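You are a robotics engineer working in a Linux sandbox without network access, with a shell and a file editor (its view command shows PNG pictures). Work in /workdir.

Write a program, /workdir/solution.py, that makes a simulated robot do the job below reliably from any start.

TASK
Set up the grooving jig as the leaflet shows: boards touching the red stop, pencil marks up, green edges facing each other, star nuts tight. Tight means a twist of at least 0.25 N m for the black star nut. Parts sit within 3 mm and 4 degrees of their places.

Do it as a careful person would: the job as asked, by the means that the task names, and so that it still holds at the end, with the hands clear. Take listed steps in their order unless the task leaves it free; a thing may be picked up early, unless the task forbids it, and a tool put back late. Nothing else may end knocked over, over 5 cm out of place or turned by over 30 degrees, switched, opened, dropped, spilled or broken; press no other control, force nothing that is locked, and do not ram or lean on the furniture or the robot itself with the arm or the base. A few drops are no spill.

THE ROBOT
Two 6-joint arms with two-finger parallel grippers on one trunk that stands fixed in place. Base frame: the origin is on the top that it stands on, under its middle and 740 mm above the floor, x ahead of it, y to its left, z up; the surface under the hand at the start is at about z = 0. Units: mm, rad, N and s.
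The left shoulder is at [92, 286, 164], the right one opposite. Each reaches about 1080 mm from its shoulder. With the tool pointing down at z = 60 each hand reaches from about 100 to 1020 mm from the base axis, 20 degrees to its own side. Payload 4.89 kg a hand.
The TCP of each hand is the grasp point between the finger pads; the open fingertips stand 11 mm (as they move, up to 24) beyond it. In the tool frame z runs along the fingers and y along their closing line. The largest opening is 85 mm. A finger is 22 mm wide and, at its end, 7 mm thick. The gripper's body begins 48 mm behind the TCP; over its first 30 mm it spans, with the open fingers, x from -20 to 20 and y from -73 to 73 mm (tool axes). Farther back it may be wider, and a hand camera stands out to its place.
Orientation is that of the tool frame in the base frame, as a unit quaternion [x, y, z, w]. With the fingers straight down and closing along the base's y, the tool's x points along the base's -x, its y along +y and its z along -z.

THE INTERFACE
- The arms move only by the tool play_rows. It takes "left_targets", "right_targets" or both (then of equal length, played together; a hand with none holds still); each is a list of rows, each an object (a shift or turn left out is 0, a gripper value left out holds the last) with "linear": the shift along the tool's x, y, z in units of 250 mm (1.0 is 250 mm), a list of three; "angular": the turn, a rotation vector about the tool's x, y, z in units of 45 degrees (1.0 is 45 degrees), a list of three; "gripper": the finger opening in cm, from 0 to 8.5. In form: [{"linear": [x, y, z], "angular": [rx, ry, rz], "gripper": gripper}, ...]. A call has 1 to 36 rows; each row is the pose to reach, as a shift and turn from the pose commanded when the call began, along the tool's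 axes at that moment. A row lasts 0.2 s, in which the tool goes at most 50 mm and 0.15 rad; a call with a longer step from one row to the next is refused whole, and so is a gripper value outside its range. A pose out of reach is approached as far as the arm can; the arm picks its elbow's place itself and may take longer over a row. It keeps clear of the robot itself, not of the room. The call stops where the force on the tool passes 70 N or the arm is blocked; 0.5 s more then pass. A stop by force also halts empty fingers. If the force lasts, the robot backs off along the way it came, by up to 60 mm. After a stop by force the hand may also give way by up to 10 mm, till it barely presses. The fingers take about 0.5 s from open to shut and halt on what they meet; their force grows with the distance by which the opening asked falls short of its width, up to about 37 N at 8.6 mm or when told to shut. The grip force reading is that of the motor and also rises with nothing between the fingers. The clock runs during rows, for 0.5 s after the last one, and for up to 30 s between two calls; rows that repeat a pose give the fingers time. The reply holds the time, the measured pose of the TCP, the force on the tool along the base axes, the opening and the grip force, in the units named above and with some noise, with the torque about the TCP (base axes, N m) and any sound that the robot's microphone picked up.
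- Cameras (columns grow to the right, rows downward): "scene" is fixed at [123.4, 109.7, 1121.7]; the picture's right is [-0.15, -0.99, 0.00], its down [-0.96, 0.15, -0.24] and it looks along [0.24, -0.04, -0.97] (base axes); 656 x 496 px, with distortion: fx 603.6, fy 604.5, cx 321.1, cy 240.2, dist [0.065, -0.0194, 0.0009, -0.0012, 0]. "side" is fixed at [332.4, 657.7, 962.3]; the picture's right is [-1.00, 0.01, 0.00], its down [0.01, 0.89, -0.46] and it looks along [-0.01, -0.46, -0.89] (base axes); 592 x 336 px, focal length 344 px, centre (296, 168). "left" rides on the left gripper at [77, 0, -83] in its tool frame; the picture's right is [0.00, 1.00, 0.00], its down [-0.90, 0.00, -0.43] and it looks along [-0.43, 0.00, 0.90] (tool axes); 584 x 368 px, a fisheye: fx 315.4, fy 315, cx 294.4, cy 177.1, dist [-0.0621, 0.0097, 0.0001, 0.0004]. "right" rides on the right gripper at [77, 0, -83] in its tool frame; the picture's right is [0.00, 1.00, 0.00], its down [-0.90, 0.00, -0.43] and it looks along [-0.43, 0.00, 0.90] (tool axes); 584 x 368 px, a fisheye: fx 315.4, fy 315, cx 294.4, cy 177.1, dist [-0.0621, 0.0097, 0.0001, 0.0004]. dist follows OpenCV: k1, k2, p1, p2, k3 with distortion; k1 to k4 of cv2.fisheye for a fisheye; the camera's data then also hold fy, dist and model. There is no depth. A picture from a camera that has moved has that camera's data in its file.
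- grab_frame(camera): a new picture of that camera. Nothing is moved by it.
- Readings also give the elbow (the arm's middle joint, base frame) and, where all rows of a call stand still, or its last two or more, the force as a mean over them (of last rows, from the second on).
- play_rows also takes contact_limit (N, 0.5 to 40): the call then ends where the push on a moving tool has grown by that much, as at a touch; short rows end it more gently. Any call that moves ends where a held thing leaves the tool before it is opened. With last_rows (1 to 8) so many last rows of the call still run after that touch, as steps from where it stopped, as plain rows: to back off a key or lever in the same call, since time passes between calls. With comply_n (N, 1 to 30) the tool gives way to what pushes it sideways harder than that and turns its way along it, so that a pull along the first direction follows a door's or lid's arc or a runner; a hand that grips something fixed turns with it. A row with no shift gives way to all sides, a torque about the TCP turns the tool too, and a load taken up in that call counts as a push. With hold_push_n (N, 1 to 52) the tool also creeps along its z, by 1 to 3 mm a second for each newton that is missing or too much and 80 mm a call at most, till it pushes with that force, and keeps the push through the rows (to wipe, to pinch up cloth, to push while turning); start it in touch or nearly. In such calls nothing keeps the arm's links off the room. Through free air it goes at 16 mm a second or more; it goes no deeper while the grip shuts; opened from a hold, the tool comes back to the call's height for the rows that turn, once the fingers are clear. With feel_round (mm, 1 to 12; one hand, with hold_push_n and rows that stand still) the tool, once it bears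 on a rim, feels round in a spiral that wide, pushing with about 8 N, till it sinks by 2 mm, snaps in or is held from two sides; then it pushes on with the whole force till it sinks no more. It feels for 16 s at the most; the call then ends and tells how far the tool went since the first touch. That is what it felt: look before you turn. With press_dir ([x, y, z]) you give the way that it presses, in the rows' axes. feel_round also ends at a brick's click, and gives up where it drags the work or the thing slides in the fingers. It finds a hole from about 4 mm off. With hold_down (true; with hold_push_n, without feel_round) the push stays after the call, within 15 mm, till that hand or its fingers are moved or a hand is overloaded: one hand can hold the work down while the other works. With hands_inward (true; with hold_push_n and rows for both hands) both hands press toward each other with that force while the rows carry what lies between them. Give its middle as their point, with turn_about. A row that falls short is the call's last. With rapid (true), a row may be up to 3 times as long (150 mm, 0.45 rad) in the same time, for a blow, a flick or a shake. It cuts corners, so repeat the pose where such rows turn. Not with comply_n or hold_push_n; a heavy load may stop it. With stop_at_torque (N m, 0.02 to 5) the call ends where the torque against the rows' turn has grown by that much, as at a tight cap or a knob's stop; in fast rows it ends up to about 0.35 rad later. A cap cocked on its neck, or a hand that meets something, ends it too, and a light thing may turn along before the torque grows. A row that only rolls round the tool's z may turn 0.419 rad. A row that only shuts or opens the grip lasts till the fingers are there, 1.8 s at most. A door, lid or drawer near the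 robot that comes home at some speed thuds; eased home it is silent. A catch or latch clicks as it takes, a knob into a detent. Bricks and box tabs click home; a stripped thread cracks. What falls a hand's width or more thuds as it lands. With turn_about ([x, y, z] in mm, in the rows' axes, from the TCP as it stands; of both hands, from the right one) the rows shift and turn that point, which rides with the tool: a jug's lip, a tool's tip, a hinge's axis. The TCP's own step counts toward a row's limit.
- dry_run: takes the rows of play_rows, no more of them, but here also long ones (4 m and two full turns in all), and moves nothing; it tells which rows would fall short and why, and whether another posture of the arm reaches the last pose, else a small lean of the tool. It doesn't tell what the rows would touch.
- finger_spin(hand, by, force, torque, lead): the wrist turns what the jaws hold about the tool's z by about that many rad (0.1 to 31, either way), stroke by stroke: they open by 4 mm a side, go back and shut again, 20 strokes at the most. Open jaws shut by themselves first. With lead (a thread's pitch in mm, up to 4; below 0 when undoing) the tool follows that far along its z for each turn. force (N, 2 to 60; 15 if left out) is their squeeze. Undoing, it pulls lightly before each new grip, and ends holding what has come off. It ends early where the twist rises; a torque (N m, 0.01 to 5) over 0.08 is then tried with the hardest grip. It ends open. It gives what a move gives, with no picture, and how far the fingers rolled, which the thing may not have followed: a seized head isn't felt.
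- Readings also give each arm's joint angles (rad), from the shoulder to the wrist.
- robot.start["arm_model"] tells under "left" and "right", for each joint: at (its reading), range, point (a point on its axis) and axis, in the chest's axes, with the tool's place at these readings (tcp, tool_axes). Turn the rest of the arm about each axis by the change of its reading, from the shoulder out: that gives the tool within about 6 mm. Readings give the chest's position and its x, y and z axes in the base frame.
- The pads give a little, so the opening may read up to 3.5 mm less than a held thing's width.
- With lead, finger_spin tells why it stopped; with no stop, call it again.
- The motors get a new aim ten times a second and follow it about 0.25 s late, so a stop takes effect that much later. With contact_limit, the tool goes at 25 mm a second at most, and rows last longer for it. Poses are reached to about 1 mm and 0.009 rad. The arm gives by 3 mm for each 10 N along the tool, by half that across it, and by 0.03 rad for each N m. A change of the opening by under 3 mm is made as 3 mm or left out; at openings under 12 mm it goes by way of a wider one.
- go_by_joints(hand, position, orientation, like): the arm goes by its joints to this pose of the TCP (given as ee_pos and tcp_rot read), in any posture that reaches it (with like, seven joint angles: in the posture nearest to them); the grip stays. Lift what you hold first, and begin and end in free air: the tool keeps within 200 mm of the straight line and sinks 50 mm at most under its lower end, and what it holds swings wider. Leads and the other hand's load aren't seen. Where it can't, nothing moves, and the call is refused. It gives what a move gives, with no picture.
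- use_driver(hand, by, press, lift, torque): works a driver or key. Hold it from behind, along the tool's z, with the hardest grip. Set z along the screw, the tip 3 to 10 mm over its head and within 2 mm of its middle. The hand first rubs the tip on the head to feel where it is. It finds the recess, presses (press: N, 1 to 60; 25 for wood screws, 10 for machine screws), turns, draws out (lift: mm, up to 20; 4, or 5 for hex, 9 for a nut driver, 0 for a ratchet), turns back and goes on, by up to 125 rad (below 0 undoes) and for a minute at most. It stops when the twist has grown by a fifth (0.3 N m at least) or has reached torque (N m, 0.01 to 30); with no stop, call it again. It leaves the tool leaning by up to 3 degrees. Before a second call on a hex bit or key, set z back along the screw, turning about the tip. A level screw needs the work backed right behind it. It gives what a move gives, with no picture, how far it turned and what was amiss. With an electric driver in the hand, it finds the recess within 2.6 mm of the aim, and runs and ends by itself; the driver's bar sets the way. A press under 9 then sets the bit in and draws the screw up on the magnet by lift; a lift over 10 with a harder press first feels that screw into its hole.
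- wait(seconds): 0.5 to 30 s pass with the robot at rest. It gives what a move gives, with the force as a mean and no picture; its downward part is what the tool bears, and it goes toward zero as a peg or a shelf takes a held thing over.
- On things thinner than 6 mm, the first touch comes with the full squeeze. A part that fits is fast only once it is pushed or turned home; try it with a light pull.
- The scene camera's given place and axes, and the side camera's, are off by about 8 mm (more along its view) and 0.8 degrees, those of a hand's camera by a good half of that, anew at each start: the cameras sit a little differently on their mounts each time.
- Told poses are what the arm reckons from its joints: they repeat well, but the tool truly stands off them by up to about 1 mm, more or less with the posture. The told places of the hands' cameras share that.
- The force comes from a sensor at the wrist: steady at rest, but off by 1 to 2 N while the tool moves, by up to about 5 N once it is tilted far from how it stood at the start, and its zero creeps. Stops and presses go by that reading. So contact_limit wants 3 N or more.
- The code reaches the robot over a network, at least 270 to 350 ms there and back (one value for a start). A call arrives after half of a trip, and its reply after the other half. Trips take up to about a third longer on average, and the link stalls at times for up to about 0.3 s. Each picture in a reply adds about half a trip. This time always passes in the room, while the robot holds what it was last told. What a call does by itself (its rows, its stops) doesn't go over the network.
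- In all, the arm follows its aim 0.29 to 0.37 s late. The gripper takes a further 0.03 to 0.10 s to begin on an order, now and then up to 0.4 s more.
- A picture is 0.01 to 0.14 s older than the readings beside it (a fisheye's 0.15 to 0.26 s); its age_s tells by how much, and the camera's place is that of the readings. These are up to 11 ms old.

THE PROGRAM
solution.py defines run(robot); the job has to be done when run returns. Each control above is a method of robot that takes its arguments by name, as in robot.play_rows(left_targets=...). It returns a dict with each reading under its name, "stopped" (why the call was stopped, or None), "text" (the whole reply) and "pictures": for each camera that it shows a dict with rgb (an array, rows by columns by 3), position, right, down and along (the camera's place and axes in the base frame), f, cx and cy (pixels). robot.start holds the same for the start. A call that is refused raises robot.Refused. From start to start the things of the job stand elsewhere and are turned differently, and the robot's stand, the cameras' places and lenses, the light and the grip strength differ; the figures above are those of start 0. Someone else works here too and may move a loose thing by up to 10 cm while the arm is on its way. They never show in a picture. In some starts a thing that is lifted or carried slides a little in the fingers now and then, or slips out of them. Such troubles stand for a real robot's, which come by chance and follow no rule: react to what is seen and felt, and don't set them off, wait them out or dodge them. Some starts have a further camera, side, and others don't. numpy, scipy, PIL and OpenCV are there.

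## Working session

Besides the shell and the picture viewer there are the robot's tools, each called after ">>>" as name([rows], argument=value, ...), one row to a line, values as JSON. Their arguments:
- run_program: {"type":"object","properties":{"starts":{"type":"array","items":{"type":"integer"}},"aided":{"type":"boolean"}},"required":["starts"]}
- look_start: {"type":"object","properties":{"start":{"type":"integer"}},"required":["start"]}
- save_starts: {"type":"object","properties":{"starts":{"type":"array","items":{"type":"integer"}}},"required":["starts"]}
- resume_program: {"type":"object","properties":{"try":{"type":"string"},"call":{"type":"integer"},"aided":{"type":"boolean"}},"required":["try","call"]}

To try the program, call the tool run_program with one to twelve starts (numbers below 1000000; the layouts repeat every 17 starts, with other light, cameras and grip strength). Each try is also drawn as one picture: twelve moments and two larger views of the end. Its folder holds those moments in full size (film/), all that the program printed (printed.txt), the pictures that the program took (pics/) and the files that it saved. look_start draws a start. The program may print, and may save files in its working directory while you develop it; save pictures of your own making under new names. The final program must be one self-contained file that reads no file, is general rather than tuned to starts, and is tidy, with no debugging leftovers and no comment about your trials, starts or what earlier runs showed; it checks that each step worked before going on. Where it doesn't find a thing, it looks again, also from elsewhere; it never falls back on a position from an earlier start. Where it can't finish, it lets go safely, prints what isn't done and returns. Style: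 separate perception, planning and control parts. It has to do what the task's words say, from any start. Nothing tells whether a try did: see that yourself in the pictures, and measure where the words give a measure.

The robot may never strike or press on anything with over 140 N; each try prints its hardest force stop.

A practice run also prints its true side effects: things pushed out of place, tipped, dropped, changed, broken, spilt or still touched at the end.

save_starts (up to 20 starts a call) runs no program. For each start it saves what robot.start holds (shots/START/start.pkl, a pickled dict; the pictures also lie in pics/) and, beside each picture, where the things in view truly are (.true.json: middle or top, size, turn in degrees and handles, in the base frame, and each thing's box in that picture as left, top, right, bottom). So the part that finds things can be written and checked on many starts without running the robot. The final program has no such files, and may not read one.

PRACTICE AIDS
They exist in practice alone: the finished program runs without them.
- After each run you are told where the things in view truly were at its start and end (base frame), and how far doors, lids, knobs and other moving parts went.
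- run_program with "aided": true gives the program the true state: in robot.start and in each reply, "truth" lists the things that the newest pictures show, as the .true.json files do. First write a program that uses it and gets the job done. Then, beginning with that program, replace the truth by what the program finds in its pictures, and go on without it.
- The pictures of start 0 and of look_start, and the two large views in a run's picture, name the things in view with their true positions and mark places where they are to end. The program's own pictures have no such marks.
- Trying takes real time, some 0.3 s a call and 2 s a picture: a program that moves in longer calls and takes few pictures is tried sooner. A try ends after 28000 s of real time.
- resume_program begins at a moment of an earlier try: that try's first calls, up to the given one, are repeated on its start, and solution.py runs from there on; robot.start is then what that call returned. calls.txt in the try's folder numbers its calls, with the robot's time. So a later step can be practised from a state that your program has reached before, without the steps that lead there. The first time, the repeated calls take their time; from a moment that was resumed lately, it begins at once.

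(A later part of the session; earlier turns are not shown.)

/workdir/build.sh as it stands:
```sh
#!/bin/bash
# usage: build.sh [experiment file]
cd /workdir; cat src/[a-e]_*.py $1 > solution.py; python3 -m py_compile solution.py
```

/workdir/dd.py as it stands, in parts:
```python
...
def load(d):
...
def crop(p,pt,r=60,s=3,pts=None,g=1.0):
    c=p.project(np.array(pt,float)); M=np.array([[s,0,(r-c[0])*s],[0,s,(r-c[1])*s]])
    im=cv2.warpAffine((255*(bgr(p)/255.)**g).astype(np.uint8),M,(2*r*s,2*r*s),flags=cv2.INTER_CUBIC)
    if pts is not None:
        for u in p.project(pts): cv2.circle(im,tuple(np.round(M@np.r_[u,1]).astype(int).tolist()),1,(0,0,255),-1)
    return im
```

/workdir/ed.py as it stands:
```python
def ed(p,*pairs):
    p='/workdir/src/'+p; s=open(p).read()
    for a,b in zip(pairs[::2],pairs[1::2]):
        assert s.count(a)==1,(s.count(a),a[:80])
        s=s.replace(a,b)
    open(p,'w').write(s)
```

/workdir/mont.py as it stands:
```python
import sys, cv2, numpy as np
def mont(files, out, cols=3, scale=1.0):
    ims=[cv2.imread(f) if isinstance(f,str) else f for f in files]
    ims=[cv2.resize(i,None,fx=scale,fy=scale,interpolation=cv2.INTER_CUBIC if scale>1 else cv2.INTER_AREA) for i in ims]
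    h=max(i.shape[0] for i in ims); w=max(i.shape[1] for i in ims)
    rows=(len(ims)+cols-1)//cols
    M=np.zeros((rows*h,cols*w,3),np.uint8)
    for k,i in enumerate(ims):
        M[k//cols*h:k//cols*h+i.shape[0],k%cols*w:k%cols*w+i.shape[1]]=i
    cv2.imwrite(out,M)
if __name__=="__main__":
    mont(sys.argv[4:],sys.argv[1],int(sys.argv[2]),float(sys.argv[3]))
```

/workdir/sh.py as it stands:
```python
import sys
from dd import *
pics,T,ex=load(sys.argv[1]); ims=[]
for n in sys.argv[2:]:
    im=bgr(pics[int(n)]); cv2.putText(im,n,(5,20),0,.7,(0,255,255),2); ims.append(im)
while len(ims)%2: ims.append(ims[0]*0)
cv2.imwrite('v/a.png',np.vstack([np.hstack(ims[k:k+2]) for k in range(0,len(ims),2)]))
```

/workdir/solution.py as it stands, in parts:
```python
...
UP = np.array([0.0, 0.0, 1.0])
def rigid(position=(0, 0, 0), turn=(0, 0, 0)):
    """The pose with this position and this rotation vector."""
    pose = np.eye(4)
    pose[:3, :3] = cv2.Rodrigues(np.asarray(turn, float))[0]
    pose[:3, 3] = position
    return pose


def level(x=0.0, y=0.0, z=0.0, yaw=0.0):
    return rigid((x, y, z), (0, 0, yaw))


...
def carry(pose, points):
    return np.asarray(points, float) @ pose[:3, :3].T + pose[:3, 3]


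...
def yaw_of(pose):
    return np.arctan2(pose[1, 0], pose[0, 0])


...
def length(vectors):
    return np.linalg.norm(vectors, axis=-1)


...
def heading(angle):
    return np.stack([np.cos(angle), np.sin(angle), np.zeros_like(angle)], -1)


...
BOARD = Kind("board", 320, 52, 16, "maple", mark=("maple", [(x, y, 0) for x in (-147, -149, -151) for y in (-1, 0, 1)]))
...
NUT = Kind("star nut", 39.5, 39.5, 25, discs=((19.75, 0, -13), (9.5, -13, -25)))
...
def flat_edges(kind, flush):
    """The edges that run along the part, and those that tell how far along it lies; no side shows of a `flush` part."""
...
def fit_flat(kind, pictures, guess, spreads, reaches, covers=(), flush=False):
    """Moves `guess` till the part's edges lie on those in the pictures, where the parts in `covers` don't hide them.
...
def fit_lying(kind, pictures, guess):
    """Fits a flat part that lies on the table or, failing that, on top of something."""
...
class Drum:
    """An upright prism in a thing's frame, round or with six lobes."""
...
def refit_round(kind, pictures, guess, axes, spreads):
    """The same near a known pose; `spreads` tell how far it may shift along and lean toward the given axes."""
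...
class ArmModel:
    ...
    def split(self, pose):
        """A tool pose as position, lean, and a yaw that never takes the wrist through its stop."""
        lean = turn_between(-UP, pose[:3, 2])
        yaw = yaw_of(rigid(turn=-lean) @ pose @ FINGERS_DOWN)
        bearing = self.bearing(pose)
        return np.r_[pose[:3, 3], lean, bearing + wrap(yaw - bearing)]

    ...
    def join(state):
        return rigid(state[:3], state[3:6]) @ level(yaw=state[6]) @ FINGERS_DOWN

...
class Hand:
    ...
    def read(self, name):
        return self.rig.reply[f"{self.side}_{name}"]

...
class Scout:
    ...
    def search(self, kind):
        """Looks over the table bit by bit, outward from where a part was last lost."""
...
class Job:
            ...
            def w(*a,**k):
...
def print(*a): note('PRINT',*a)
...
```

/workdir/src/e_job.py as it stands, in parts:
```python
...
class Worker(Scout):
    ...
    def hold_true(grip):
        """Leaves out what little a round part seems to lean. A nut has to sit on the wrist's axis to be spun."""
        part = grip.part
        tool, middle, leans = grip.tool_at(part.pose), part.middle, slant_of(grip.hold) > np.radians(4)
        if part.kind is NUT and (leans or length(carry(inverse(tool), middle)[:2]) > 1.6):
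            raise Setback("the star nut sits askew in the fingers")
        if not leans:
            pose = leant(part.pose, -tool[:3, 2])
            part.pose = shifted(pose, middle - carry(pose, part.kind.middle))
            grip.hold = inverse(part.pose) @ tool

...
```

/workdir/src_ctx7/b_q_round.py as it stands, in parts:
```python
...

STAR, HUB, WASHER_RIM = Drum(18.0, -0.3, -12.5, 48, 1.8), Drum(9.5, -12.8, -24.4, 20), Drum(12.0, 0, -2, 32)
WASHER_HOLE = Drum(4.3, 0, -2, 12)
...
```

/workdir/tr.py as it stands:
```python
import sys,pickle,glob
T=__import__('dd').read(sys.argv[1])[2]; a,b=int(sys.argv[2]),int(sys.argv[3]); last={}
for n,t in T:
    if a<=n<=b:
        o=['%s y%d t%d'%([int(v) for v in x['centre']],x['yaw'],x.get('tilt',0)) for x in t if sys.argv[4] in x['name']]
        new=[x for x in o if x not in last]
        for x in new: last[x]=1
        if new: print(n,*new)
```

```bash
cd /workdir && cat lg.py; grep -n "70 N\|passed\|force on the tool p" runs/025_start133/log.txt | cut -c1-260 | head; grep -n "STOP" runs/025_start133/log.txt | grep -v "changed by as much\|twist" | cut -c1-280; echo; python3 lg.py 025_start130 60 275 170 "PRINT|STOCK|^>|= measure_lying|INSPECT|STOP|= fit_held" | head -90
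```

```text
import sys,glob,re
L=open(glob.glob('/workdir/runs/%s/log.txt'%sys.argv[1])[0]).read().split('\n'); a,b=int(sys.argv[2]),int(sys.argv[3]); n=0; W=int(sys.argv[4]) if len(sys.argv)>4 else 190
for l in L:
    m=re.match(r'  #(\d+)',l)
    if m: n=int(m.group(1))
    if a<=n<=b:
        l=re.sub(r'(\d\.\d)\d',r'\1',l) if not l.startswith('  =') else re.sub(r'(\d\d\.\d)\d',r'\1',l)
        l=re.sub(r' T \[[^\]]*\]','',l).replace("'contact_limit'",'cl').replace('the force on the tool changed by as much as was asked','contact').replace('stopped in ','')
        if len(sys.argv)>5 and not re.search(sys.argv[5],l): continue
        print(re.sub(' +',' ',l)[:W])
817:  #450 t1065.5 finger_spin l 0r {'by': 31, 'force': 15, 'torque': 0.4, 'lead': np.float64(1.25)} <208.80 192.50 85.20 y83.10 t179.33> F [-1.1  1.6  1.8] T [-0.14 -0.41  0.1 ] gap 39.3 41.7 STOP the force on the tool passed its limit at 70 N (the readings a
818:      TEXT stops so far: 1, the hardest at 70 N | fingers rolled: 0.0 | strokes: 0
820:      TEXT stops so far: 1, the hardest at 70 N | fingers rolled: 0.0 | strokes: 2
822:      TEXT stops so far: 1, the hardest at 70 N
825:      TEXT stops so far: 1, the hardest at 70 N
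828:      TEXT stops so far: 1, the hardest at 70 N
834:      TEXT stops so far: 1, the hardest at 70 N
837:      TEXT stops so far: 1, the hardest at 70 N
842:      TEXT stops so far: 1, the hardest at 70 N
847:      TEXT stops so far: 1, the hardest at 70 N
513:  #284 t603.9  l 3r {'hold_push_n': 8, 'feel_round': 3} <279.20 67.50 59.10 y0.11 t179.59> F [ 0.6 -0.8  0.4] T [ 0.11 -0.09  0.01] gap 40.0 35.8 STOP stopped in row 3 (left hand): it sank and bears again, or is held from two sides; the commanded pose is now the measured one
565:  #311 t651.6  l 3r {'hold_push_n': 8, 'feel_round': 3} <208.20 192.70 70.00 y-179.43 t179.89> F [-0.1  0.   0.2] T [ 0.1  -0.09  0.01] gap 23.7 36.6 STOP stopped in row 3 (left hand): it sank and bears again, or is held from two sides; the commanded pose is now the measured 
750:  #415 t852.7  l 3r {'hold_push_n': 8, 'feel_round': 3} <351.30 65.90 70.20 y90.81 t179.68> F [-1.1 -0.1  0.9] T [ 0.11 -0.13 -0.01] gap 22.4 41.0 STOP stopped in row 3 (left hand): it sank and bears again, or is held from two sides; the commanded pose is now the measured one
817:  #450 t1065.5 finger_spin l 0r {'by': 31, 'force': 15, 'torque': 0.4, 'lead': np.float64(1.25)} <208.80 192.50 85.20 y83.10 t179.33> F [-1.1  1.6  1.8] T [-0.14 -0.41  0.1 ] gap 39.3 41.7 STOP the force on the tool passed its limit at 70 N (the readings are from after the st

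INSPECT board<-8.5 34.9 16.4 y0.2 t0.0> unseen 0
> examine board<313.8 433.7 16.0 y-174.1 t0.0>
 = measure_lying board, (pic24, pic25), <313.8 433.7 16.0 y-174.1 t0.00> -> <314.8 433.7 16.0 y-174.2 t0.00> 0.1s
> take Grip(left board<314.8 433.7 16.0 y-174.2 t0.0> hold<-30.0 0.0 11.0 y180.0 t180.0> o70)
 = fit_held_flat board, pic28, <314.5 433.4 55.8 y-174.2 t0.32> -> (<316.4 433.5 52.9 y-174.2 t6.45>, 1.00) 0.0s
> lay left, <-8.0 -35.5 16.0 y-0.0 t0.0>
> line_up left, <-8.0 -35.5 16.0 y-0.0 t0.0>, 40, 0.7
 #73 t183.6 l 15r <358.8 173.1 107.2 y-58.1 t175.7> F [-0.3 0.7 -0.2] gap 42.3 0.1 STOP row 10 (left hand): the held thing left the tool; the commanded pose is now the me
PRINT board 2: row 10 (left hand): the held thing left the tool; the commanded pose is now the measured one
> recover 
STOCK board(347 308 29 y141 t5) strip(197 595 16 y-3 t0) strip(296 -150 16 y3 t0) rail(353 -226 12 y-6 t0) rail(313 -337 12 y-179 t0) board(506 90 9 y88 t0) r nut(513 268
> examine board<347.1 308.2 29.0 y141.3 t4.9>
 = measure_lying board, (pic38, pic39), <347.1 308.2 29.0 y141.3 t4.96> -> None 0.6s
PRINT board 2: the board is not where it was
> recover 
STOCK strip(296 -150 16 y3 t0) strip(197 595 16 y-3 t0) rail(353 -227 12 y-6 t0) rail(313 -337 12 y-179 t0) board(506 90 9 y-92 t0) r nut(514 268 33 y29 t1) r nut(508 -16
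> search board
> examine board<349.0 311.6 37.0 y140.9 t23.7>
 = measure_lying board, (pic51, pic52), <349.0 311.6 37.0 y140.9 t23.7> -> <346.5 307.4 33.0 y141.0 t5.50> 0.4s
> take Grip(left board<346.5 307.4 33.0 y141.0 t5.5> hold<0.0 0.0 11.0 y180.0 t180.0> o70)
PRINT board 2: the board is not where it was
> recover 
STOCK strip(296 -150 16 y3 t0) strip(198 596 16 y-3 t0) rail(353 -227 12 y-6 t0) rail(313 -337 12 y-179 t0) board(506 91 9 y88 t0) r nut(513 268 33 y-91 t2) r nut(508 -16
> search board
> examine board<349.0 311.6 36.9 y140.9 t23.6>
 = measure_lying board, (pic63, pic64), <349.0 311.6 36.9 y140.9 t23.6> -> <341.3 309.2 42.6 y141.0 t10.9> 0.5s
> take Grip(left board<341.3 309.2 42.6 y141.0 t10.9> hold<0.0 0.0 11.0 y180.0 t180.0> o70)
PRINT board 2: the board is not where it was
> recover 
STOCK strip(197 595 16 y-3 t0) strip(296 -150 16 y3 t0) rail(353 -226 12 y-6 t0) rail(313 -337 12 y-179 t0) board(506 91 9 y88 t0) r nut(508 -167 23 y170 t3) r nut(513 26
> search board
> examine board<349.5 311.3 37.3 y140.9 t24.2>
 = measure_lying board, (pic77, pic78), <349.5 311.3 37.3 y140.9 t24.2> -> None 0.6s
PRINT board 2: the board is not where it was
> recover 
STOCK strip(296 -150 16 y3 t0) strip(197 595 16 y-3 t0) rail(353 -227 12 y-6 t0) rail(313 -337 12 y-179 t0) board(505 91 9 y-92 t0) r nut(513 269 33 y-152 t1) r nut(507 -
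> search board
> examine board<345.3 317.7 43.0 y-39.1 t11.9>
 = measure_lying board, (pic92, pic93), <345.3 317.7 43.0 y-39.1 t11.9> -> <347.8 306.4 32.8 y-38.9 t5.13> 0.6s
> take Grip(left board<347.8 306.4 32.8 y-38.9 t5.1> hold<-15.0 0.0 11.0 y180.0 t180.0> o70)
 = fit_held_flat board, pic96, <347.2 307.3 132.8 y-38.9 t5.13> -> (<346.7 306.7 133.3 y-38.8 t5.23>, 1.00) 0.0s
> lay left, <-8.0 -35.5 16.0 y-0.0 t0.0>
> line_up left, <-8.0 -35.5 16.0 y-0.0 t0.0>, 40, 0.7
 = fit_held_flat board, pic97, <366.0 71.4 116.8 y90.0 t0.23> -> (<365.4 71.4 117.0 y90.0 t0.18>, 0.93) 0.0s
 = fit_held_flat board, pic98, <366.2 71.4 74.6 y90.0 t0.18> -> (<366.4 71.4 74.3 y89.9 t0.19>, 0.99) 0.0s
 #229 t691.8 l 7r {cl: 4.0} <365.8 57.5 50.0 y-90.3 t179.4> F [-0.1 0.4 -1.7] gap 53.9 26.6 STOP row 7 (left hand): contact; the commanded pose now lies on the row's line
PRINT board 2: something is in the way of the board
> recover 
> set_down left, <380.0 384.0 16.0 y0.3 t0.0>
 = fit_held_flat board, pic99, <379.1 383.6 116.6 y0.43 t0.16> -> (<379.1 383.9 116.2 y0.43 t0.11>, 1.00) 0.0s
 #234 t703.3 l 10r {cl: 4.0} <366.5 384.9 31.6 y-179.8 t179.4> F [-0.6 0.4 -1.9] gap 53.9 26.9 STOP row 10 (left hand): contact; the commanded pose now lies on the row's 
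STOCK board(378 387 16 y-180 t0) strip(296 -150 16 y3 t0) strip(197 595 16 y-3 t0) rail(353 -227 12 y-6 t0) rail(313 -337 12 y-179 t0) board(506 91 9 y88 t0) r nut(513 26
> examine board<378.4 387.2 16.0 y-179.7 t0.0>
 = measure_lying board, (pic107, pic108), <378.4 387.2 16.0 y-179.7 t0.00> -> <378.6 387.2 16.0 y-179.7 t0.00> 0.1s
> take Grip(left board<378.6 387.2 16.0 y-179.7 t0.0> hold<0.0 0.0 11.0 y180.0 t180.0> o70)
 = fit_held_flat board, pic111, <378.0 387.0 116.9 y-179.7 t0.00> -> (<378.0 387.3 117.1 y-179.7 t0.01>, 1.00) 0.0s
> lay left, <-8.0 -35.5 16.0 y-0.0 t0.0>
> line_up left, <-8.0 -35.5 16.0 y-0.0 t0.0>, 40, 0.7
 = fit_held_flat board, pic112, <366.9 71.7 116.1 y90.3 t0.12> -> (<366.5 71.8 110.2 y90.3 t0.11>, 0.90) 0.0s
 = fit_held_flat board, pic113, <365.7 72.1 74.7 y89.8 t0.11> -> (<365.6 72.1 74.3 y89.9 t0.08>, 1.00) 0.0s
 #269 t793.9 l 2r <365.9 71.4 70.6 y-90.1 t179.8> F [ 0.1 0.3 -0.1] gap 42.3 0.1 STOP row 2 (left hand): the held thing left the tool; the commanded pose is now the measu
PRINT board 2: row 2 (left hand): the held thing left the tool; the commanded pose is now the measured one
> recover 
```

```bash
cd /workdir && python3 tr.py 025_start130 60 300 "maple"; python3 sh.py 025_start130 38 51 53 92; python3 lg.py 025_start130 224 236 200; python3 lg.py 025_start130 266 330 200 "PRINT|STOCK|^>|INSPECT|STOP"; python3 lg.py 025_start133 446 456 330
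```

```text
60 [295, 72, 26] y-90 t0 [314, 433, 8] y6 t0
71 [315, 433, 44] y6 t6
73 [347, 308, 29] y-39 t24
222 [346, 308, 129] y-39 t24
224 [365, 70, 113] y90 t22
226 [365, 70, 70] y90 t22
228 [366, 70, 50] y90 t22
229 [365, 70, 35] y90 t21
230 [365, 70, 115] y90 t21
231 [377, 384, 113] y0 t21
232 [377, 384, 112] y0 t21
233 [378, 385, 42] y0 t21
234 [378, 385, 17] y0 t21
235 [378, 387, 8] y0 t0
263 [378, 387, 109] y0 t0
265 [366, 71, 102] y-90 t0
267 [366, 72, 66] y-90 t0
268 [365, 72, 66] y-90 t0
269 [366, 72, 26] y-90 t0
 #224 t685.2 l 19r <365.0 57.5 127.8 y-90.3 t179.4> F [-0.2 0.3 -2.3] gap 53.9 26.3 
 #225 look left pic97 <365.0 57.5 127.8 y-90.3 t179.4>
 = fit_held_flat board, pic97, <366.0 71.4 116.8 y90.0 t0.23> -> (<365.4 71.4 117.0 y90.0 t0.18>, 0.93) 0.0s
 = fit_jig <-0.17 -0.06 -0.01 y-0.02 t0.01>
 #226 t687.5 l 3r <365.8 57.5 85.4 y-90.3 t179.4> F [-0.5 0.2 -2.2] gap 53.9 27.1 
 #227 look left pic98 <365.8 57.5 85.4 y-90.3 t179.4>
 = fit_held_flat board, pic98, <366.2 71.4 74.6 y90.0 t0.18> -> (<366.4 71.4 74.3 y89.9 t0.19>, 0.99) 0.0s
 = fit_jig <-0.18 -0.21 -0.12 y-0.03 t0.01>
< line_up <365.4 57.5 44.6 y-90.2 t179.4>
 #228 t689.5 l 2r <365.8 57.5 65.0 y-90.3 t179.4> F [-0.2 0.2 -2.1] gap 53.9 26.2 
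 #229 t691.8 l 7r {cl: 4.0} <365.8 57.5 50.0 y-90.3 t179.4> F [-0.1 0.4 -1.7] gap 53.9 26.6 STOP row 7 (left hand): contact; the commanded pose now lies on the row's line, as far along as th
! Setback in lay something is in the way of the board
PRINT board 2: something is in the way of the board
> recover 
 #230 t694.0 l 6r <365.7 58.0 129.6 y-90.3 t179.4> F [-0.1 -0.1 -2.6] gap 53.9 26.5 
> set_down left, <380.0 384.0 16.0 y0.3 t0.0>
 #231 t697.9 l 14r <365.2 384.2 127.7 y-179.8 t179.3> F [ 0. 0.6 -2.5] gap 53.9 27.6 
 #232 look left pic99 <365.2 384.2 127.7 y-179.8 t179.3>
 = fit_held_flat board, pic99, <379.1 383.6 116.6 y0.43 t0.16> -> (<379.1 383.9 116.2 y0.43 t0.11>, 1.00) 0.0s
 #233 t700.5 l 5r <366.4 385.0 57.1 y-179.8 t179.4> F [-0.2 0.3 -2. ] gap 53.9 26.8 
 #234 t703.3 l 10r {cl: 4.0} <366.5 384.9 31.6 y-179.8 t179.4> F [-0.6 0.4 -1.9] gap 53.9 26.9 STOP row 10 (left hand): contact; the commanded pose now lies on the row's line, as far along as t
 #235 t704.9 l 2r <366.5 384.9 31.7 y-179.8 t179.4> F [-0.6 0.4 -0.4] gap 70.3 0.0 
 #236 t707.3 l 7r <366.0 384.8 132.2 y-179.8 t179.4> F [-0.3 0.4 -1. ] gap 70.3 0.0 
 #269 t793.9 l 2r <365.9 71.4 70.6 y-90.1 t179.8> F [ 0.1 0.3 -0.1] gap 42.3 0.1 STOP row 2 (left hand): the held thing left the tool; the commanded pose is now the measured one
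PRINT board 2: row 2 (left hand): the held thing left the tool; the commanded pose is now the measured one
> recover 
STOCK board(366 72 34 y90 t1) strip(197 596 16 y-3 t0) strip(296 -150 16 y3 t0) rail(353 -227 12 y-6 t0) rail(313 -337 12 y-179 t0) board(506 90 9 y88 t0) r nut(513 269 33 y147 t1) r nut(511 205 33 y-
> examine board<365.6 71.7 33.8 y89.7 t1.1>
> see_to (slot:board[ 0. 26.], slot:board[ 0. -26.])
INSPECT board<-8.5 34.7 15.9 y0.1 t0.2> board<-9.0 -35.5 17.1 y-0.3 t0.2> unseen 0
> square_boards 
> see_to (slot:board[ 0. 26.], slot:board[ 0. -26.])
INSPECT board<-8.5 34.7 15.9 y0.1 t0.2> board<-9.0 -35.5 17.3 y-0.3 t0.1> unseen 0
> push <0.0 77.0 4.0 y-90.0 t0.0>, 14.0, 66, 8
> push <0.0 -78.3 4.0 y90.0 t0.0>, 15.3, 66, 8
> push <-187.5 26.0 4.0 y0.0 t0.0>, 20.0, 0, 8
 #315 t924.3 l 12r {cl: 8} <304.0 -90.9 46.4 y-89.8 t179.7> F [-0.4 -1. -0.5] gap 0.0 16.8 STOP row 12 (left hand): contact; the commanded pose now lies on the row's line, as far along as t
> push <-188.0 -26.0 4.0 y0.0 t0.0>, 20.5, 0, 8
 #322 t945.7 r 12r {cl: 8} <356.7 -90.4 45.7 y-89.8 t179.6> F [ 0.2 -0.9 -0.4] gap 0.0 17.0 STOP row 12 (right hand): contact; the commanded pose now lies on the row's line, as far along as 
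> see_to (slot:board[ 0. 26.], slot:board[ 0. -26.])
INSPECT board<0.2 26.8 15.7 y-0.1 t0.3> board<0.7 -25.3 16.0 y-0.0 t0.0> unseen 0
> push <0.0 69.0 4.0 y-90.0 t0.0>, 6.0, 66, 8
 #446 t910.1 l 6r {cl: 4.0} <208.2 192.4 90.3 y150.4 t179.6> F [-1.1 0.1 0. ] gap 39.3 36.4 STOP row 6 (left hand): contact; the commanded pose now lies on the row's line, as far along as th
 #447 t975.1 finger_spin l 0r {'by': 31, 'force': 15, 'torque': 0.4, 'lead': np.float64(1.2)} <208.4 192.5 89.0 y0.5 t179.2> F [-1.3 0.4 -0.3] gap 58.0 0.0 
 TEXT fingers rolled: 18.36 | strokes: 7
 #448 t1039.1 finger_spin l 0r {'by': 31, 'force': 15, 'torque': 0.4, 'lead': np.float64(1.2)} <208.6 192.5 85.6 y0.5 t179.5> F [-1.2 -0.4 -0.4] gap 58.0 0.1 
 TEXT fingers rolled: 15.78 | strokes: 6
 #449 t1064.3 finger_spin l 0r {'by': 31, 'force': 15, 'torque': 0.4, 'lead': np.float64(1.2)} <208.8 192.5 85.1 y83.1 t179.3> F [-0.7 0.1 -0.7] gap 58.0 0.0 STOP the twist at the wrist rose to the torque asked for
 TEXT fingers rolled: 2.29 | strokes: 3
 #450 t1065.5 finger_spin l 0r {'by': 31, 'force': 15, 'torque': 0.4, 'lead': np.float64(1.2)} <208.8 192.5 85.2 y83.1 t179.3> F [-1.1 1.6 1.8] gap 39.3 41.7 STOP the force on the tool passed its limit at 70 N (the readings are from after the stop); the commanded pose is now the measured one
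 TEXT stops so far: 1, the hardest at 70 N | fingers rolled: 0.0 | strokes: 0
 #451 t1077.4 finger_spin l 0r {'by': 31, 'force': 15, 'torque': 0.4, 'lead': np.float64(1.2)} <208.8 192.6 85.0 y82.7 t179.1> F [-1. 0.3 -0.5] gap 58.0 0.1 STOP the twist at the wrist rose to the torque asked for
 TEXT stops so far: 1, the hardest at 70 N | fingers rolled: 0.0 | strokes: 2
 #452 t1079.1 l 4r <208.3 192.9 135.3 y82.7 t179.1> F [-0.7 -0.2 0.2] gap 58.0 0.1 
 TEXT stops so far: 1, the hardest at 70 N
> see_on_stud slot:star nut[63. 71.]
 #453 t1083.9 l 19r <208.6 192.1 146.7 y-148.3 t179.8> F [-1.2 0.3 -0.4] gap 84.8 0.0 
 TEXT stops so far: 1, the hardest at 70 N
 #454 look left pic162 <208.6 192.1 146.7 y-148.3 t179.8>
 #455 t1086.7 l 7r <208.7 192.2 146.6 y-58.5 t179.8> F [-1. -0.7 -0.1] gap 84.8 0.0 
 TEXT stops so far: 1, the hardest at 70 N
 #456 look left pic163 <208.7 192.2 146.6 y-58.5 t179.8>
 = refit_round star nut, (pic162, pic163), <208.3 191.8 75.2 y90.1 t0.00>, ndarray, (2, 2, 8, 0.10, 0.10, 0.10) -> (<208.5 192.5 72.4 y90.1 t0.92>, 1.06) 0.8s
< see_on_stud -0.7
> examine star nut<444.0 416.0 25.0 y0.0 t0.0>
```

View /workdir/v/a.png

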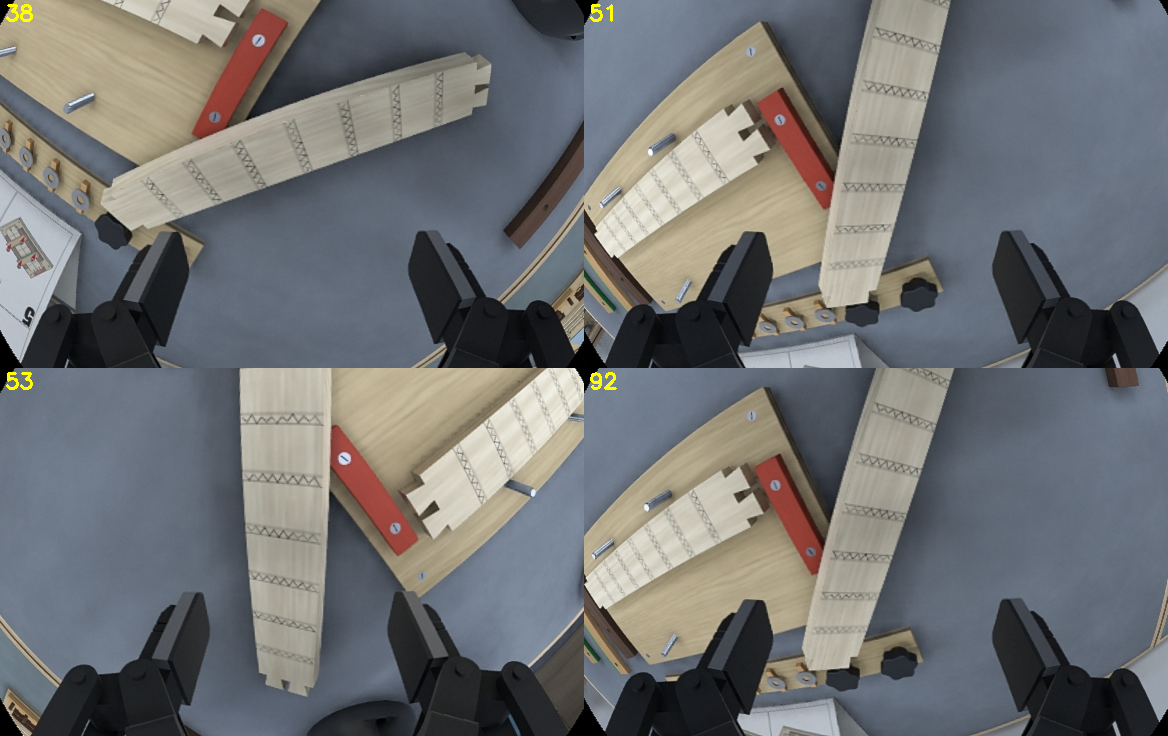

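```bash
cd /workdir && for f in runs/019*/log.txt runs/02*/log.txt; do grep -m3 "passed its limit" $f | cut -c1-200 | sed "s|^|$f |"; done; for r in 120:571 132:401 132:529 133:500 133:573; do s=${r%:*}; n=${r#*:}; echo "== $s"; python3 lg.py 025_start$s $((n-9)) $n 250 "> take|refit_round|PRINT|^ #[0-9]+ t" | sed 's/ndarray.*) -> /->/' ; python3 tr.py 025_start$s $((n-7)) $n "nut" | tail -4; done 2>&1 | cut -c1-220
```

```text
runs/019_start91/log.txt   #437 t1244.5 finger_spin r 0r {'by': 31, 'force': 15, 'torque': 0.4, 'lead': np.float64(1.25)} <258.40 -182.30 82.70 y-149.62 t179.01> F [ 1.  -0.4  0.9] T [-0.19 -0.02 -0.05] gap 39.2 31.6 STOP the
runs/025_start133/log.txt   #450 t1065.5 finger_spin l 0r {'by': 31, 'force': 15, 'torque': 0.4, 'lead': np.float64(1.25)} <208.80 192.50 85.20 y83.10 t179.33> F [-1.1  1.6  1.8] T [-0.14 -0.41  0.1 ] gap 39.3 41.7 STOP the fo
== 120
 = refit_round star nut, (pic194), <474.3 162.0 99.2 y-142.1 t44.4>, ->(<474.6 161.8 98.3 y-142.7 t45.4>, 0.81) 0.3s
 = refit_round star nut, (pic195), <402.4 -183.2 101.9 y-89.7 t0.13>, ->(<402.8 -183.8 101.8 y-89.7 t0.17>, 0.84) 0.4s
 = refit_round star nut, (pic196), <402.9 -182.9 83.7 y-89.6 t0.36>, ->(<402.8 -183.4 83.4 y-89.6 t0.58>, 0.75) 0.3s
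 = refit_round star nut, (pic197), <402.8 -183.2 83.3 y-89.6 t0.36>, ->(<402.7 -183.4 83.5 y-89.6 t0.61>, 0.79) 0.4s
PRINT star nut 4: the star nut sits askew in the fingers
564 [401, -120, 26] y-90 t0 [259, -120, 26] y-90 t0 [475, 171, 90] y-63 t46 [401, -58, 60] y176 t0 [259, -58, 60] y-6 t0 [259, -183, 60] y-62 t0
566 [402, -183, 90] y-29 t1
568 [402, -182, 72] y-29 t2
== 132
 = refit_round star nut, (pic139), <455.7 274.7 100.7 y77.2 t0.32>, ->(<455.0 274.9 100.9 y77.2 t2.83>, 0.84) 0.4s
 = refit_round star nut, (pic140), <259.3 142.1 102.5 y150.2 t0.11>, ->(<259.0 142.3 102.1 y150.2 t0.73>, 0.79) 0.4s
 = refit_round star nut, (pic141), <257.9 142.2 84.0 y150.0 t0.23>, ->(<258.0 141.8 83.6 y150.0 t0.87>, 0.84) 0.4s
 = refit_round star nut, (pic142), <257.9 142.0 83.7 y150.0 t0.11>, ->(<258.0 141.6 83.5 y150.0 t0.95>, 0.85) 0.4s
PRINT star nut 1: the star nut sits askew in the fingers
394 [402, 80, 26] y-90 t0 [258, 80, 26] y-90 t0 [455, 275, 88] y-162 t1 [540, 351, 13] y-76 t0 [500, -214, 13] y84 t0 [411, -318, 13] y83 t0
396 [259, 142, 90] y-89 t3
398 [258, 142, 72] y-89 t0
== 132
 = refit_round star nut, (pic189), <500.2 -213.9 99.9 y23.9 t0.34>, ->(<500.5 -213.6 99.3 y23.9 t0.29>, 0.99) 0.4s
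 = refit_round star nut, (pic190), <258.0 16.6 100.4 y0.10 t0.19>, ->(<258.4 16.7 100.2 y0.10 t0.88>, 0.95) 0.4s
 = refit_round star nut, (pic191), <258.9 17.6 83.9 y0.10 t0.16>, ->(<259.0 17.6 83.7 y0.10 t0.73>, 0.94) 0.4s
 = refit_round star nut, (pic192), <258.9 18.7 84.8 y0.10 t0.16>, ->(<259.1 18.8 84.6 y0.10 t0.19>, 0.93) 0.4s
PRINT star nut 3: the star nut sits askew in the fingers
522 [402, 80, 26] y-90 t0 [258, 80, 26] y-90 t0 [259, 142, 60] y160 t0 [401, 142, 60] y166 t0 [500, -214, 88] y84 t1 [411, -318, 13] y83 t0
524 [258, 17, 89] y60 t1
526 [258, 18, 73] y60 t1
528 [258, 19, 74] y60 t1
== 133
 = refit_round star nut, (pic177), <518.8 -152.2 99.9 y94.4 t0.20>, ->(<518.7 -151.8 99.2 y94.4 t0.63>, 0.94) 0.4s
 = refit_round star nut, (pic178), <208.6 66.6 101.8 y59.9 t0.33>, ->(<209.2 67.0 101.6 y59.9 t0.19>, 0.87) 0.4s
 = refit_round star nut, (pic179), <209.2 66.7 85.0 y59.9 t0.23>, ->(<209.5 67.2 84.5 y59.9 t0.94>, 0.91) 0.4s
 = refit_round star nut, (pic180), <208.6 67.6 84.3 y59.9 t0.23>, ->(<208.7 67.7 84.2 y59.9 t0.99>, 0.92) 0.4s
PRINT star nut 3: the star nut sits askew in the fingers
494 [519, -152, 87] y154 t0
495 [209, 67, 90] y120 t0
497 [209, 67, 74] y120 t0
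499 [208, 67, 74] y120 t0
== 133
 = refit_round star nut, (pic204), <361.6 -288.7 100.6 y28.7 t0.04>, ->(<361.7 -288.2 99.9 y28.7 t0.12>, 0.96) 0.4s
 = refit_round star nut, (pic205), <351.6 66.6 101.9 y-29.9 t0.13>, ->(<352.4 66.5 101.5 y-29.9 t0.49>, 0.82) 0.4s
 = refit_round star nut, (pic206), <352.1 66.1 83.8 y-29.9 t0.11>, ->(<352.1 66.0 83.7 y-29.9 t0.47>, 0.85) 0.4s
 = refit_round star nut, (pic207), <351.2 66.8 83.7 y-29.9 t0.11>, ->(<351.6 67.1 83.4 y-29.9 t0.21>, 0.82) 0.4s
PRINT star nut 4: the star nut sits askew in the fingers
569 [352, 66, 90] y90 t1
570 [351, 66, 72] y90 t1
571 [352, 66, 72] y90 t1
572 [351, 67, 72] y90 t1
```

```bash
cd /workdir && grep -c "PRINT.*askew" runs/019*/log.txt runs/02[015]*/log.txt | tr '\n' ' '; cat > t_askew.py <<'E'
import glob,re,sys,numpy as np
from solution import *
num=r'(-?\d+\.\d+)'
P=re.compile('<%s %s %s y%s t%s>'%((num,)*5))
for f in sorted(sum((glob.glob('runs/%s*/log.txt'%a) for a in sys.argv[1:]),[])):
    L=open(f).read().split('\n'); out=[]; cur=None
    for k,l in enumerate(L):
        if l.startswith('> take'):
            if cur: out.append(cur)
            cur=[l.split('(')[1][0]] if 'nut' in l else None
        if cur is not None and 'refit_round star' in l and '(2.50, 0.40' in l:
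            t=np.array(list(map(float,P.findall(L[k-1])[0]))); w=np.array(list(map(float,P.findall(l)[-1])))
            if t[4]<177 or w[4]>5: continue
            d=w[:2]-t[:2]; y=np.radians(t[3]); cur.append('%.1f/%.1f'%(d@heading(y)[:2],d@heading(y-np.pi/2)[:2]))
    if cur: out.append(cur)
    print(f[5:-8],' | '.join(' '.join(c) for c in out if len(c)>1))
E
./build.sh; python3 t_askew.py 020 025
```

```text
runs/019_start100/log.txt:0 runs/019_start84/log.txt:1 runs/019_start85/log.txt:0 runs/019_start86/log.txt:0 runs/019_start91/log.txt:0 runs/019_start93/log.txt:0 runs/019_start94/log.txt:0 runs/020_start100/log.txt:0 runs/020_start87/log.txt:0 runs/020_start88/log.txt:0 runs/020_start92/log.txt:1 runs/020_start95/log.txt:0 runs/020_start97/log.txt:0 runs/020_start98/log.txt:0 runs/021_start102/log.txt:0 runs/021_start110/log.txt:0 runs/021_start111/log.txt:0 runs/021_start89/log.txt:0 runs/021_start90/log.txt:0 runs/021_start96/log.txt:0 runs/021_start99/log.txt:0 runs/025_start120/log.txt:1 runs/025_start121/log.txt:0 runs/025_start128/log.txt:0 runs/025_start129/log.txt:0 runs/025_start130/log.txt:0 runs/025_start132/log.txt:2 runs/025_start133/log.txt:2 020_start100 l -1.1/0.6 -1.0/0.6 | l 0.6/-0.2 0.2/0.1 0.3/0.4 | r -0.3/-0.0 -0.6/0.1 -0.7/0.3 -1.1/0.4 | r -0.2/-0.1 -0.5/0.1 -0.5/0.1
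020_start87 l -0.8/0.5 -1.1/0.5 -0.8/0.6 -0.8/0.6 | l -1.0/-0.3 -1.6/0.2 -0.9/0.4 | r -0.5/0.4 -0.9/0.3 -1.2/0.3 | r -0.4/0.0 -0.9/-0.0 -0.5/0.3 -0.5/0.4 -0.5/0.2
020_start88 l -0.2/-0.1 -0.6/-0.3 -0.3/0.0 -0.5/-0.0 -0.6/-0.0 | l -0.8/-0.0 -1.3/0.1 -1.2/0.1 | r -0.3/0.1 -0.6/0.1 -0.5/0.1 -0.2/0.1 | l 0.7/0.0 0.8/-0.1 0.8/0.0 0.8/0.2 0.8/0.2
020_start92 l -0.3/0.0 -0.2/0.1 -0.2/-0.1 0.1/-0.2 | l -0.3/-0.3 -0.6/-0.2 | r -2.1/-0.2 -1.8/-0.2 -1.6/-0.1 | r 0.3/0.1 -0.4/-0.4 -0.5/-0.3 -0.6/-0.2 | l -0.2/0.2 -0.5/-0.1 -0.5/-0.0
020_start95 r 0.2/0.3 0.2/0.3 -0.1/0.6 0.2/0.3 | l -0.2/-0.0 -0.1/0.1 -0.1/0.1 -0.2/0.1 -0.3/-0.0 | l -0.8/0.2 -0.6/0.3 -0.5/0.3 | r -0.5/0.3 -0.0/0.3 -0.6/0.3
020_start97 l -0.2/0.0 -0.5/-0.1 -0.6/-0.1 -0.4/0.0 -0.5/0.0 | r 0.1/0.1 -0.9/0.0 -0.2/0.1 -0.3/0.2 -0.4/0.2 | r -0.2/0.4 -0.5/0.4 -1.3/0.3 -0.9/0.3 | l -0.2/0.3 -0.9/0.1 -0.7/0.1 -0.8/0.2 -0.5/0.1
020_start98 l -0.3/0.3 -0.5/0.3 -0.4/0.3 -0.6/0.3 | l -0.5/-0.0 -0.7/0.0 -0.7/-0.2 | r -0.5/-0.0 -0.4/-0.3 -0.8/-0.0 -0.9/0.0 -0.8/0.1 | l 0.8/-0.0 1.0/-0.4 0.7/-0.3 0.8/-0.1 0.8/-0.2
025_start120 r -0.4/0.1 -1.0/-0.0 -1.0/0.0 | r -0.6/0.0 -1.2/-0.3 -1.2/-0.2 -1.6/-0.4 | r -0.8/0.3 -1.3/0.1 -1.1/0.1 -1.3/0.1 | l -1.6/0.4 -1.7/0.2 -1.8/0.1 | r -1.0/-0.3 -1.1/-0.2 -0.7/-0.2
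025_start121 r -0.7/-0.1 -0.8/0.1 | l -0.7/0.6 -1.0/0.6 -1.0/0.4 -0.9/0.5 -0.9/0.4 | r 0.1/0.1 0.1/0.1 | l -0.9/0.2 -0.9/0.2 -0.9/0.1 -0.9/0.3 -0.9/0.3 | l -0.5/-0.2 -0.7/-0.0 -0.4/0.2 -0.6/0.1
025_start128 l -0.2/0.3 -0.6/0.2 | l -0.4/0.2 -0.5/0.1 -0.6/0.3 -0.5/0.2 -0.7/0.1 | l 0.7/-0.3 0.7/-0.1 0.4/-0.2 | r -0.1/0.1 -0.5/0.1 -0.4/0.1 -0.2/0.2 -0.5/0.3 | r -0.2/0.2 -0.6/0.2 -0.4/0.3 -0.2/0.2 -0.6/0.1
025_start129 r -0.9/-0.3 -1.1/-0.1 | r -0.4/0.3 -1.0/0.3 -0.7/0.3 -0.7/0.4 -1.0/0.3 | l 0.4/0.2 0.0/0.2 -0.5/0.1 -0.7/0.1 -0.5/0.1 | r -0.3/-0.2 -0.7/0.1 -0.5/0.1 | r -0.9/0.0 -1.0/0.0 -1.1/0.0 -1.2/0.2 -1.1/0.5
025_start130 l -0.6/0.1 -0.8/0.2 | l -0.3/-0.1 -0.3/-0.6 | l -0.3/0.3 -0.6/0.3 -0.2/0.3 -0.2/0.3 -0.2/0.1 | l 0.3/0.2 -0.2/0.1 0.2/0.0 | r -0.3/0.3 -0.8/0.2 -0.8/0.2 -0.8/0.1 -0.5/0.0 | l -0.7/-0.2 -0.5/-0.2 -1.1/-0.2
025_start132 l -1.0/0.5 -1.0/0.5 | l -1.5/-0.1 -1.7/-0.5 -1.5/-0.3 -1.7/-0.3 -1.9/0.2 | l -0.2/-0.1 -0.6/-0.1 -0.0/0.2 | l 0.2/-0.2 -0.7/-0.2 -0.8/-0.3 -1.1/-0.3 -0.8/-0.3 | r -0.9/-0.0 -1.3/-0.0 -1.4/0.1 -1.6/0.2 -1.4/0.1 | r -0.7/0.6 -0.9/0.4 -0.3/0.3 -0.6/0.2 -1.0/0.3 | r -0.3/0.2 -1.1/0.1 -0.5/0.0 -0.5/0.0 -0.7/-0.0
025_start133 l -0.6/0.0 -0.8/-0.1 | l 0.0/-0.1 -0.1/-0.1 -0.3/-0.3 -0.4/-0.2 -0.6/-0.2 | l -1.0/-0.3 -1.0/-0.2 -0.7/-0.2 | r -0.3/0.1 -1.0/-0.4 -1.5/-0.3 -1.8/-0.3 -1.3/-0.4 | r -0.3/-0.2 -0.9/-0.2 -0.5/-0.2 | r -0.6/0.1 -1.2/-0.4 -1.1/-0.5 -1.7/-0.5 -2.0/-0.3 | l -0.5/0.0 -0.6/-0.0 -0.5/-0.0
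```

```bash
cd /workdir && cat > t_askew2.py <<'E'
import glob,re,sys,numpy as np,dd
from solution import *
num=r'(-?\d+\.\d+)'
P=re.compile('<%s %s %s y%s t%s>'%((num,)*5))
for a in sys.argv[1:]:
  R=[]
  for f in sorted(glob.glob('runs/%s*/log.txt'%a)):
    L=open(f).read().split('\n'); T=dict((n,t) for n,t in dd.read(f[:-8])[2])
    for k,l in enumerate(L):
        if 'refit_round star' in l and '(2.50, 0.40' in l:
            t=np.array(list(map(float,P.findall(L[k-1])[0]))); w=np.array(list(map(float,P.findall(l)[-1])))
            if t[4]<177 or w[4]>5: continue
            n=int(re.search(r'#(\d+)',L[k-1]).group(1))
            c=[np.array(x['centre']) for x in T.get(n,[]) if 'nut' in x['name'] and length(np.array(x['centre'])-w[:3]+12.5*UP)<6]
            if not c: continue
            y=np.radians(t[3]); X=heading(y)[:2]
            R.append(((w[:2]-t[:2])@X,(c[0][:2]-t[:2])@X,w[2]-12.5-c[0][2],t[2]-c[0][2]))
  R=np.array(R); print(a,len(R),'est x %.2f true x %.2f  dz err %.2f tool above %.2f'%tuple(R.mean(0)),R.std(0), 'corr',np.corrcoef(R[:,0],R[:,1])[0,1].round(2))
E
python3 t_askew2.py 019 020 025
```

```text
019 98 est x -0.67 true x -0.04  dz err -1.01 tool above 21.68 [0.48 0.54 0.59 0.52] corr 0.44
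020 111 est x -0.42 true x 0.05  dz err -0.59 tool above 21.85 [0.57 0.67 0.55 0.66] corr 0.71
025 151 est x -0.72 true x -0.01  dz err -0.92 tool above 21.81 [0.5  0.63 0.54 0.48] corr 0.61
```

```bash
cd /workdir && cat > t_askew3.py <<'E'
import glob,re,sys,numpy as np,dd
import solution as S
from solution import *
num=r'(-?\d+\.\d+)'
P=re.compile('<%s %s %s y%s t%s>'%((num,)*5))
C=[]
for f in sorted(glob.glob('runs/025*/log.txt')):
    L=open(f).read().split('\n'); pics,T,ex=dd.load(f[:-8]); T=dict(T); last=-9
    for k,l in enumerate(L):
        if 'refit_round star' in l and '(2.50, 0.40' in l:
            t=np.array(list(map(float,P.findall(L[k-1])[0]))); w=np.array(list(map(float,P.findall(l)[-1])))
            if t[4]<177 or w[4]>5: continue
            n=int(re.search(r'#(\d+)',L[k-1]).group(1)); pn=int(re.search(r'pic(\d+)',l).group(1))
            c=[np.array(x['centre']) for x in T.get(n,[]) if 'nut' in x['name'] and length(np.array(x['centre'])-w[:3]+12.5*UP)<6]
            if not c or pn-last<3: continue
            last=pn; C.append((pics[pn],c[0]))
print(len(C))
for r,top,bot,lobe in eval(sys.argv[1]):
    S.STAR=Drum(r,top,bot,48,lobe); R=[]
    for p,c in C:
        g=level(*c[:2],c[2]+12.5)
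        pose,s=refit_round(NUT,[p],g,p.tool[:3,:3],(2.5,0.4,1.5,.15,.02,.15))
        pose,s=refit_round(NUT,[p],pose,p.tool[:3,:3],(2.5,0.4,1.5,.15,.02,.15))
        R.append(((pose-g)[:3,3]@p.tool[:3,0],(pose-g)[2,3],s))
    print(r,top,bot,lobe,np.mean(R,0),np.std(R,0),flush=True)
E
timeout 550 python3 t_askew3.py "[(18,-.3,-12.5,1.8),(17.8,-.3,-12.5,1.8),(17.6,-.3,-12.5,1.8),(18,-1,-12.5,1.8),(17.8,-.8,-12.5,1.8),(17.8,-.3,-13,1.8),(17.8,-.3,-12.5,2)]"
```

```text
61
18 -0.3 -12.5 1.8 [-0.6  -0.73  0.9 ] [0.37 0.43 0.07]
17.8 -0.3 -12.5 1.8 [-0.11 -0.2   0.91] [0.4  0.47 0.06]
17.6 -0.3 -12.5 1.8 [0.39 0.31 0.9 ] [0.41 0.44 0.07]
18 -1 -12.5 1.8 [-0.18  0.23  0.89] [0.39 0.46 0.07]
17.8 -0.8 -12.5 1.8 [0.2  0.49 0.89] [0.41 0.52 0.07]
17.8 -0.3 -13 1.8 [-0.48 -0.56  0.91] [0.38 0.45 0.06]
17.8 -0.3 -12.5 2 [-0.14 -0.24  0.88] [0.35 0.44 0.06]
```

```bash
cd /workdir && python3 - <<'E'
from ed import ed
ed('b_q_round.py',"Drum(18.0, -0.3, -12.5, 48, 1.8)","Drum(17.75, -0.3, -12.5, 48, 1.8)")
ed('e_job.py',"[:2]) > 1.6):","[:2]) > 2):")
E
./build.sh; cat > t_roll.py <<'E'
from dd import *
from solution import *
pics,T,ex=load('025_start130')
def f(p): return '%s y%.0f roll %.1f pitch %.1f'%(p[:3,3].round(1),np.degrees(yaw_of(p)),np.degrees(np.arcsin(p[2,1])),np.degrees(np.arcsin(p[2,0])))
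for ns in ((38,39),(51,52),(63,64),(77,78),(92,93),(53,)):
    P=[pics[n] for n in ns]
    for sr in (1,-1):
        R=level(347,308,29,np.radians(141))@rigid(turn=(0,np.radians(-5),0))@rigid(turn=(sr*np.radians(23.5),0,0))@level(z=8)
        for reaches in ((3,2.5),(24,12,6,3,2.5)):
            p,s=fit_flat(BOARD,P,R,(15,15,10,.15,.1,.08),reaches); print(ns,sr,len(reaches),f(p),'%.2f'%s)
    p,s=fit_lying(BOARD,P,level(347,308,29,np.radians(141))); print('   lying',f(p),'%.2f'%s)
E
python3 t_roll.py
```

```text
(38, 39) 1 2 [345.1 316.3  35.1] y142 roll 27.2 pitch 0.3 0.24
(38, 39) 1 5 [346.7 307.9  30.5] y141 roll 1.7 pitch -4.6 0.56
(38, 39) -1 2 [340.9 310.1  33.3] y141 roll -21.4 pitch 1.2 0.32
(38, 39) -1 5 [344.7 309.5  30.3] y141 roll 1.6 pitch -4.6 0.60
   lying [344.7 309.5  30.3] y141 roll 1.7 pitch -4.6 0.55
(51, 52) 1 2 [343.3 316.5  37.5] y142 roll 28.0 pitch 2.4 0.24
(51, 52) 1 5 [348.8 305.6  33.2] y141 roll 3.1 pitch -4.5 0.66
(51, 52) -1 2 [337.8 313.   33.4] y141 roll -15.4 pitch -0.1 0.24
(51, 52) -1 5 [347.5 306.7  33. ] y141 roll 3.1 pitch -4.5 0.72
   lying [347.5 306.7  33. ] y141 roll 3.2 pitch -4.5 0.66
(63, 64) 1 2 [350.4 310.9  35. ] y142 roll 24.1 pitch -2.7 0.20
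(63, 64) 1 5 [348.  306.5  32.4] y141 roll 1.2 pitch -4.4 0.77
(63, 64) -1 2 [345.  306.9  32.4] y141 roll -27.8 pitch -4.4 0.55
(63, 64) -1 5 [347.7 308.3  24. ] y141 roll -11.7 pitch -4.4 0.77
   lying [341.3 309.2  42.8] y141 roll 10.0 pitch -4.4 0.76
(77, 78) 1 2 [337.8 320.4  35.5] y141 roll 24.2 pitch -4.6 0.35
(77, 78) 1 5 [345.1 308.9  31. ] y141 roll 2.1 pitch -4.7 0.61
(77, 78) -1 2 [339.5 311.7  33.2] y141 roll -17.0 pitch 0.1 0.32
(77, 78) -1 5 [344.9 309.   31. ] y141 roll 1.9 pitch -4.7 0.59
   lying [344.9 309.1  31. ] y141 roll 2.0 pitch -4.7 0.56
(92, 93) 1 2 [333.9 323.1  39.8] y141 roll 27.3 pitch -2.9 0.20
(92, 93) 1 5 [348.7 305.8  33. ] y141 roll 2.5 pitch -4.4 0.66
(92, 93) -1 2 [340.5 310.9  33.1] y141 roll -15.8 pitch -0.5 0.27
(92, 93) -1 5 [348.  306.4  32.8] y141 roll 2.4 pitch -4.5 0.66
   lying [348.8 305.7  32.9] y141 roll 2.4 pitch -4.5 0.65
(53,) 1 2 [352.1 306.2  44.9] y141 roll 17.9 pitch -4.4 0.52
(53,) 1 5 [359.6 300.7  50.8] y141 roll 22.9 pitch -4.5 0.90
(53,) -1 2 [349.  302.9  39.2] y140 roll -21.3 pitch 0.4 0.42
(53,) -1 5 [351.3 304.3  42.8] y141 roll -11.9 pitch -4.4 0.63
   lying [359.4 300.8  50.7] y141 roll 22.7 pitch -4.5 0.85
```

```bash
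cd /workdir && sed -i 's/np.radians(-5)/np.radians(4.5)/; s/for sr in (1,-1)/for sr in (1,)/' t_roll.py && python3 t_roll.py | grep -v lying && python3 - <<'E'
from dd import *
from solution import *
pics,T,ex=load('025_start130')
R=level(347,308,29,np.radians(141))@rigid(turn=(0,np.radians(4.5),0))@rigid(turn=(np.radians(23.5),0,0))@level(z=8)
pts=np.concatenate([e.points for e in flat_edges(BOARD,False)])
ims=[crop(pics[n],R[:3,3],110,3,carry(R,pts[::2])) for n in (51,52)]
cv2.imwrite('v/a.png',np.hstack(ims))
E
```

```text
(38, 39) 1 2 [349.1 311.3  36.4] y141 roll 23.8 pitch -4.5 0.82
(38, 39) 1 5 [345.3 309.   30.4] y141 roll 1.7 pitch -4.6 0.57
(51, 52) 1 2 [348.3 311.4  37.1] y141 roll 23.6 pitch -4.7 0.78
(51, 52) 1 5 [347.7 306.6  33.1] y141 roll 3.2 pitch -4.5 0.70
(63, 64) 1 2 [349.  311.1  36.4] y141 roll 23.6 pitch -4.5 0.82
(63, 64) 1 5 [347.6 306.7  33.1] y141 roll 2.0 pitch -4.4 0.79
(77, 78) 1 2 [348.9 311.2  36.4] y141 roll 23.8 pitch -4.6 0.80
(77, 78) 1 5 [344.9 309.1  31. ] y141 roll 2.0 pitch -4.7 0.61
(92, 93) 1 2 [348.3 311.4  36.9] y141 roll 23.7 pitch -4.7 0.79
(92, 93) 1 5 [348.6 305.9  32.9] y141 roll 2.5 pitch -4.5 0.63
(53,) 1 2 [350.4 310.6  35.1] y141 roll 24.0 pitch -3.4 0.80
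(53,) 1 5 [359.6 300.7  50.9] y141 roll 22.9 pitch -4.5 0.90
```

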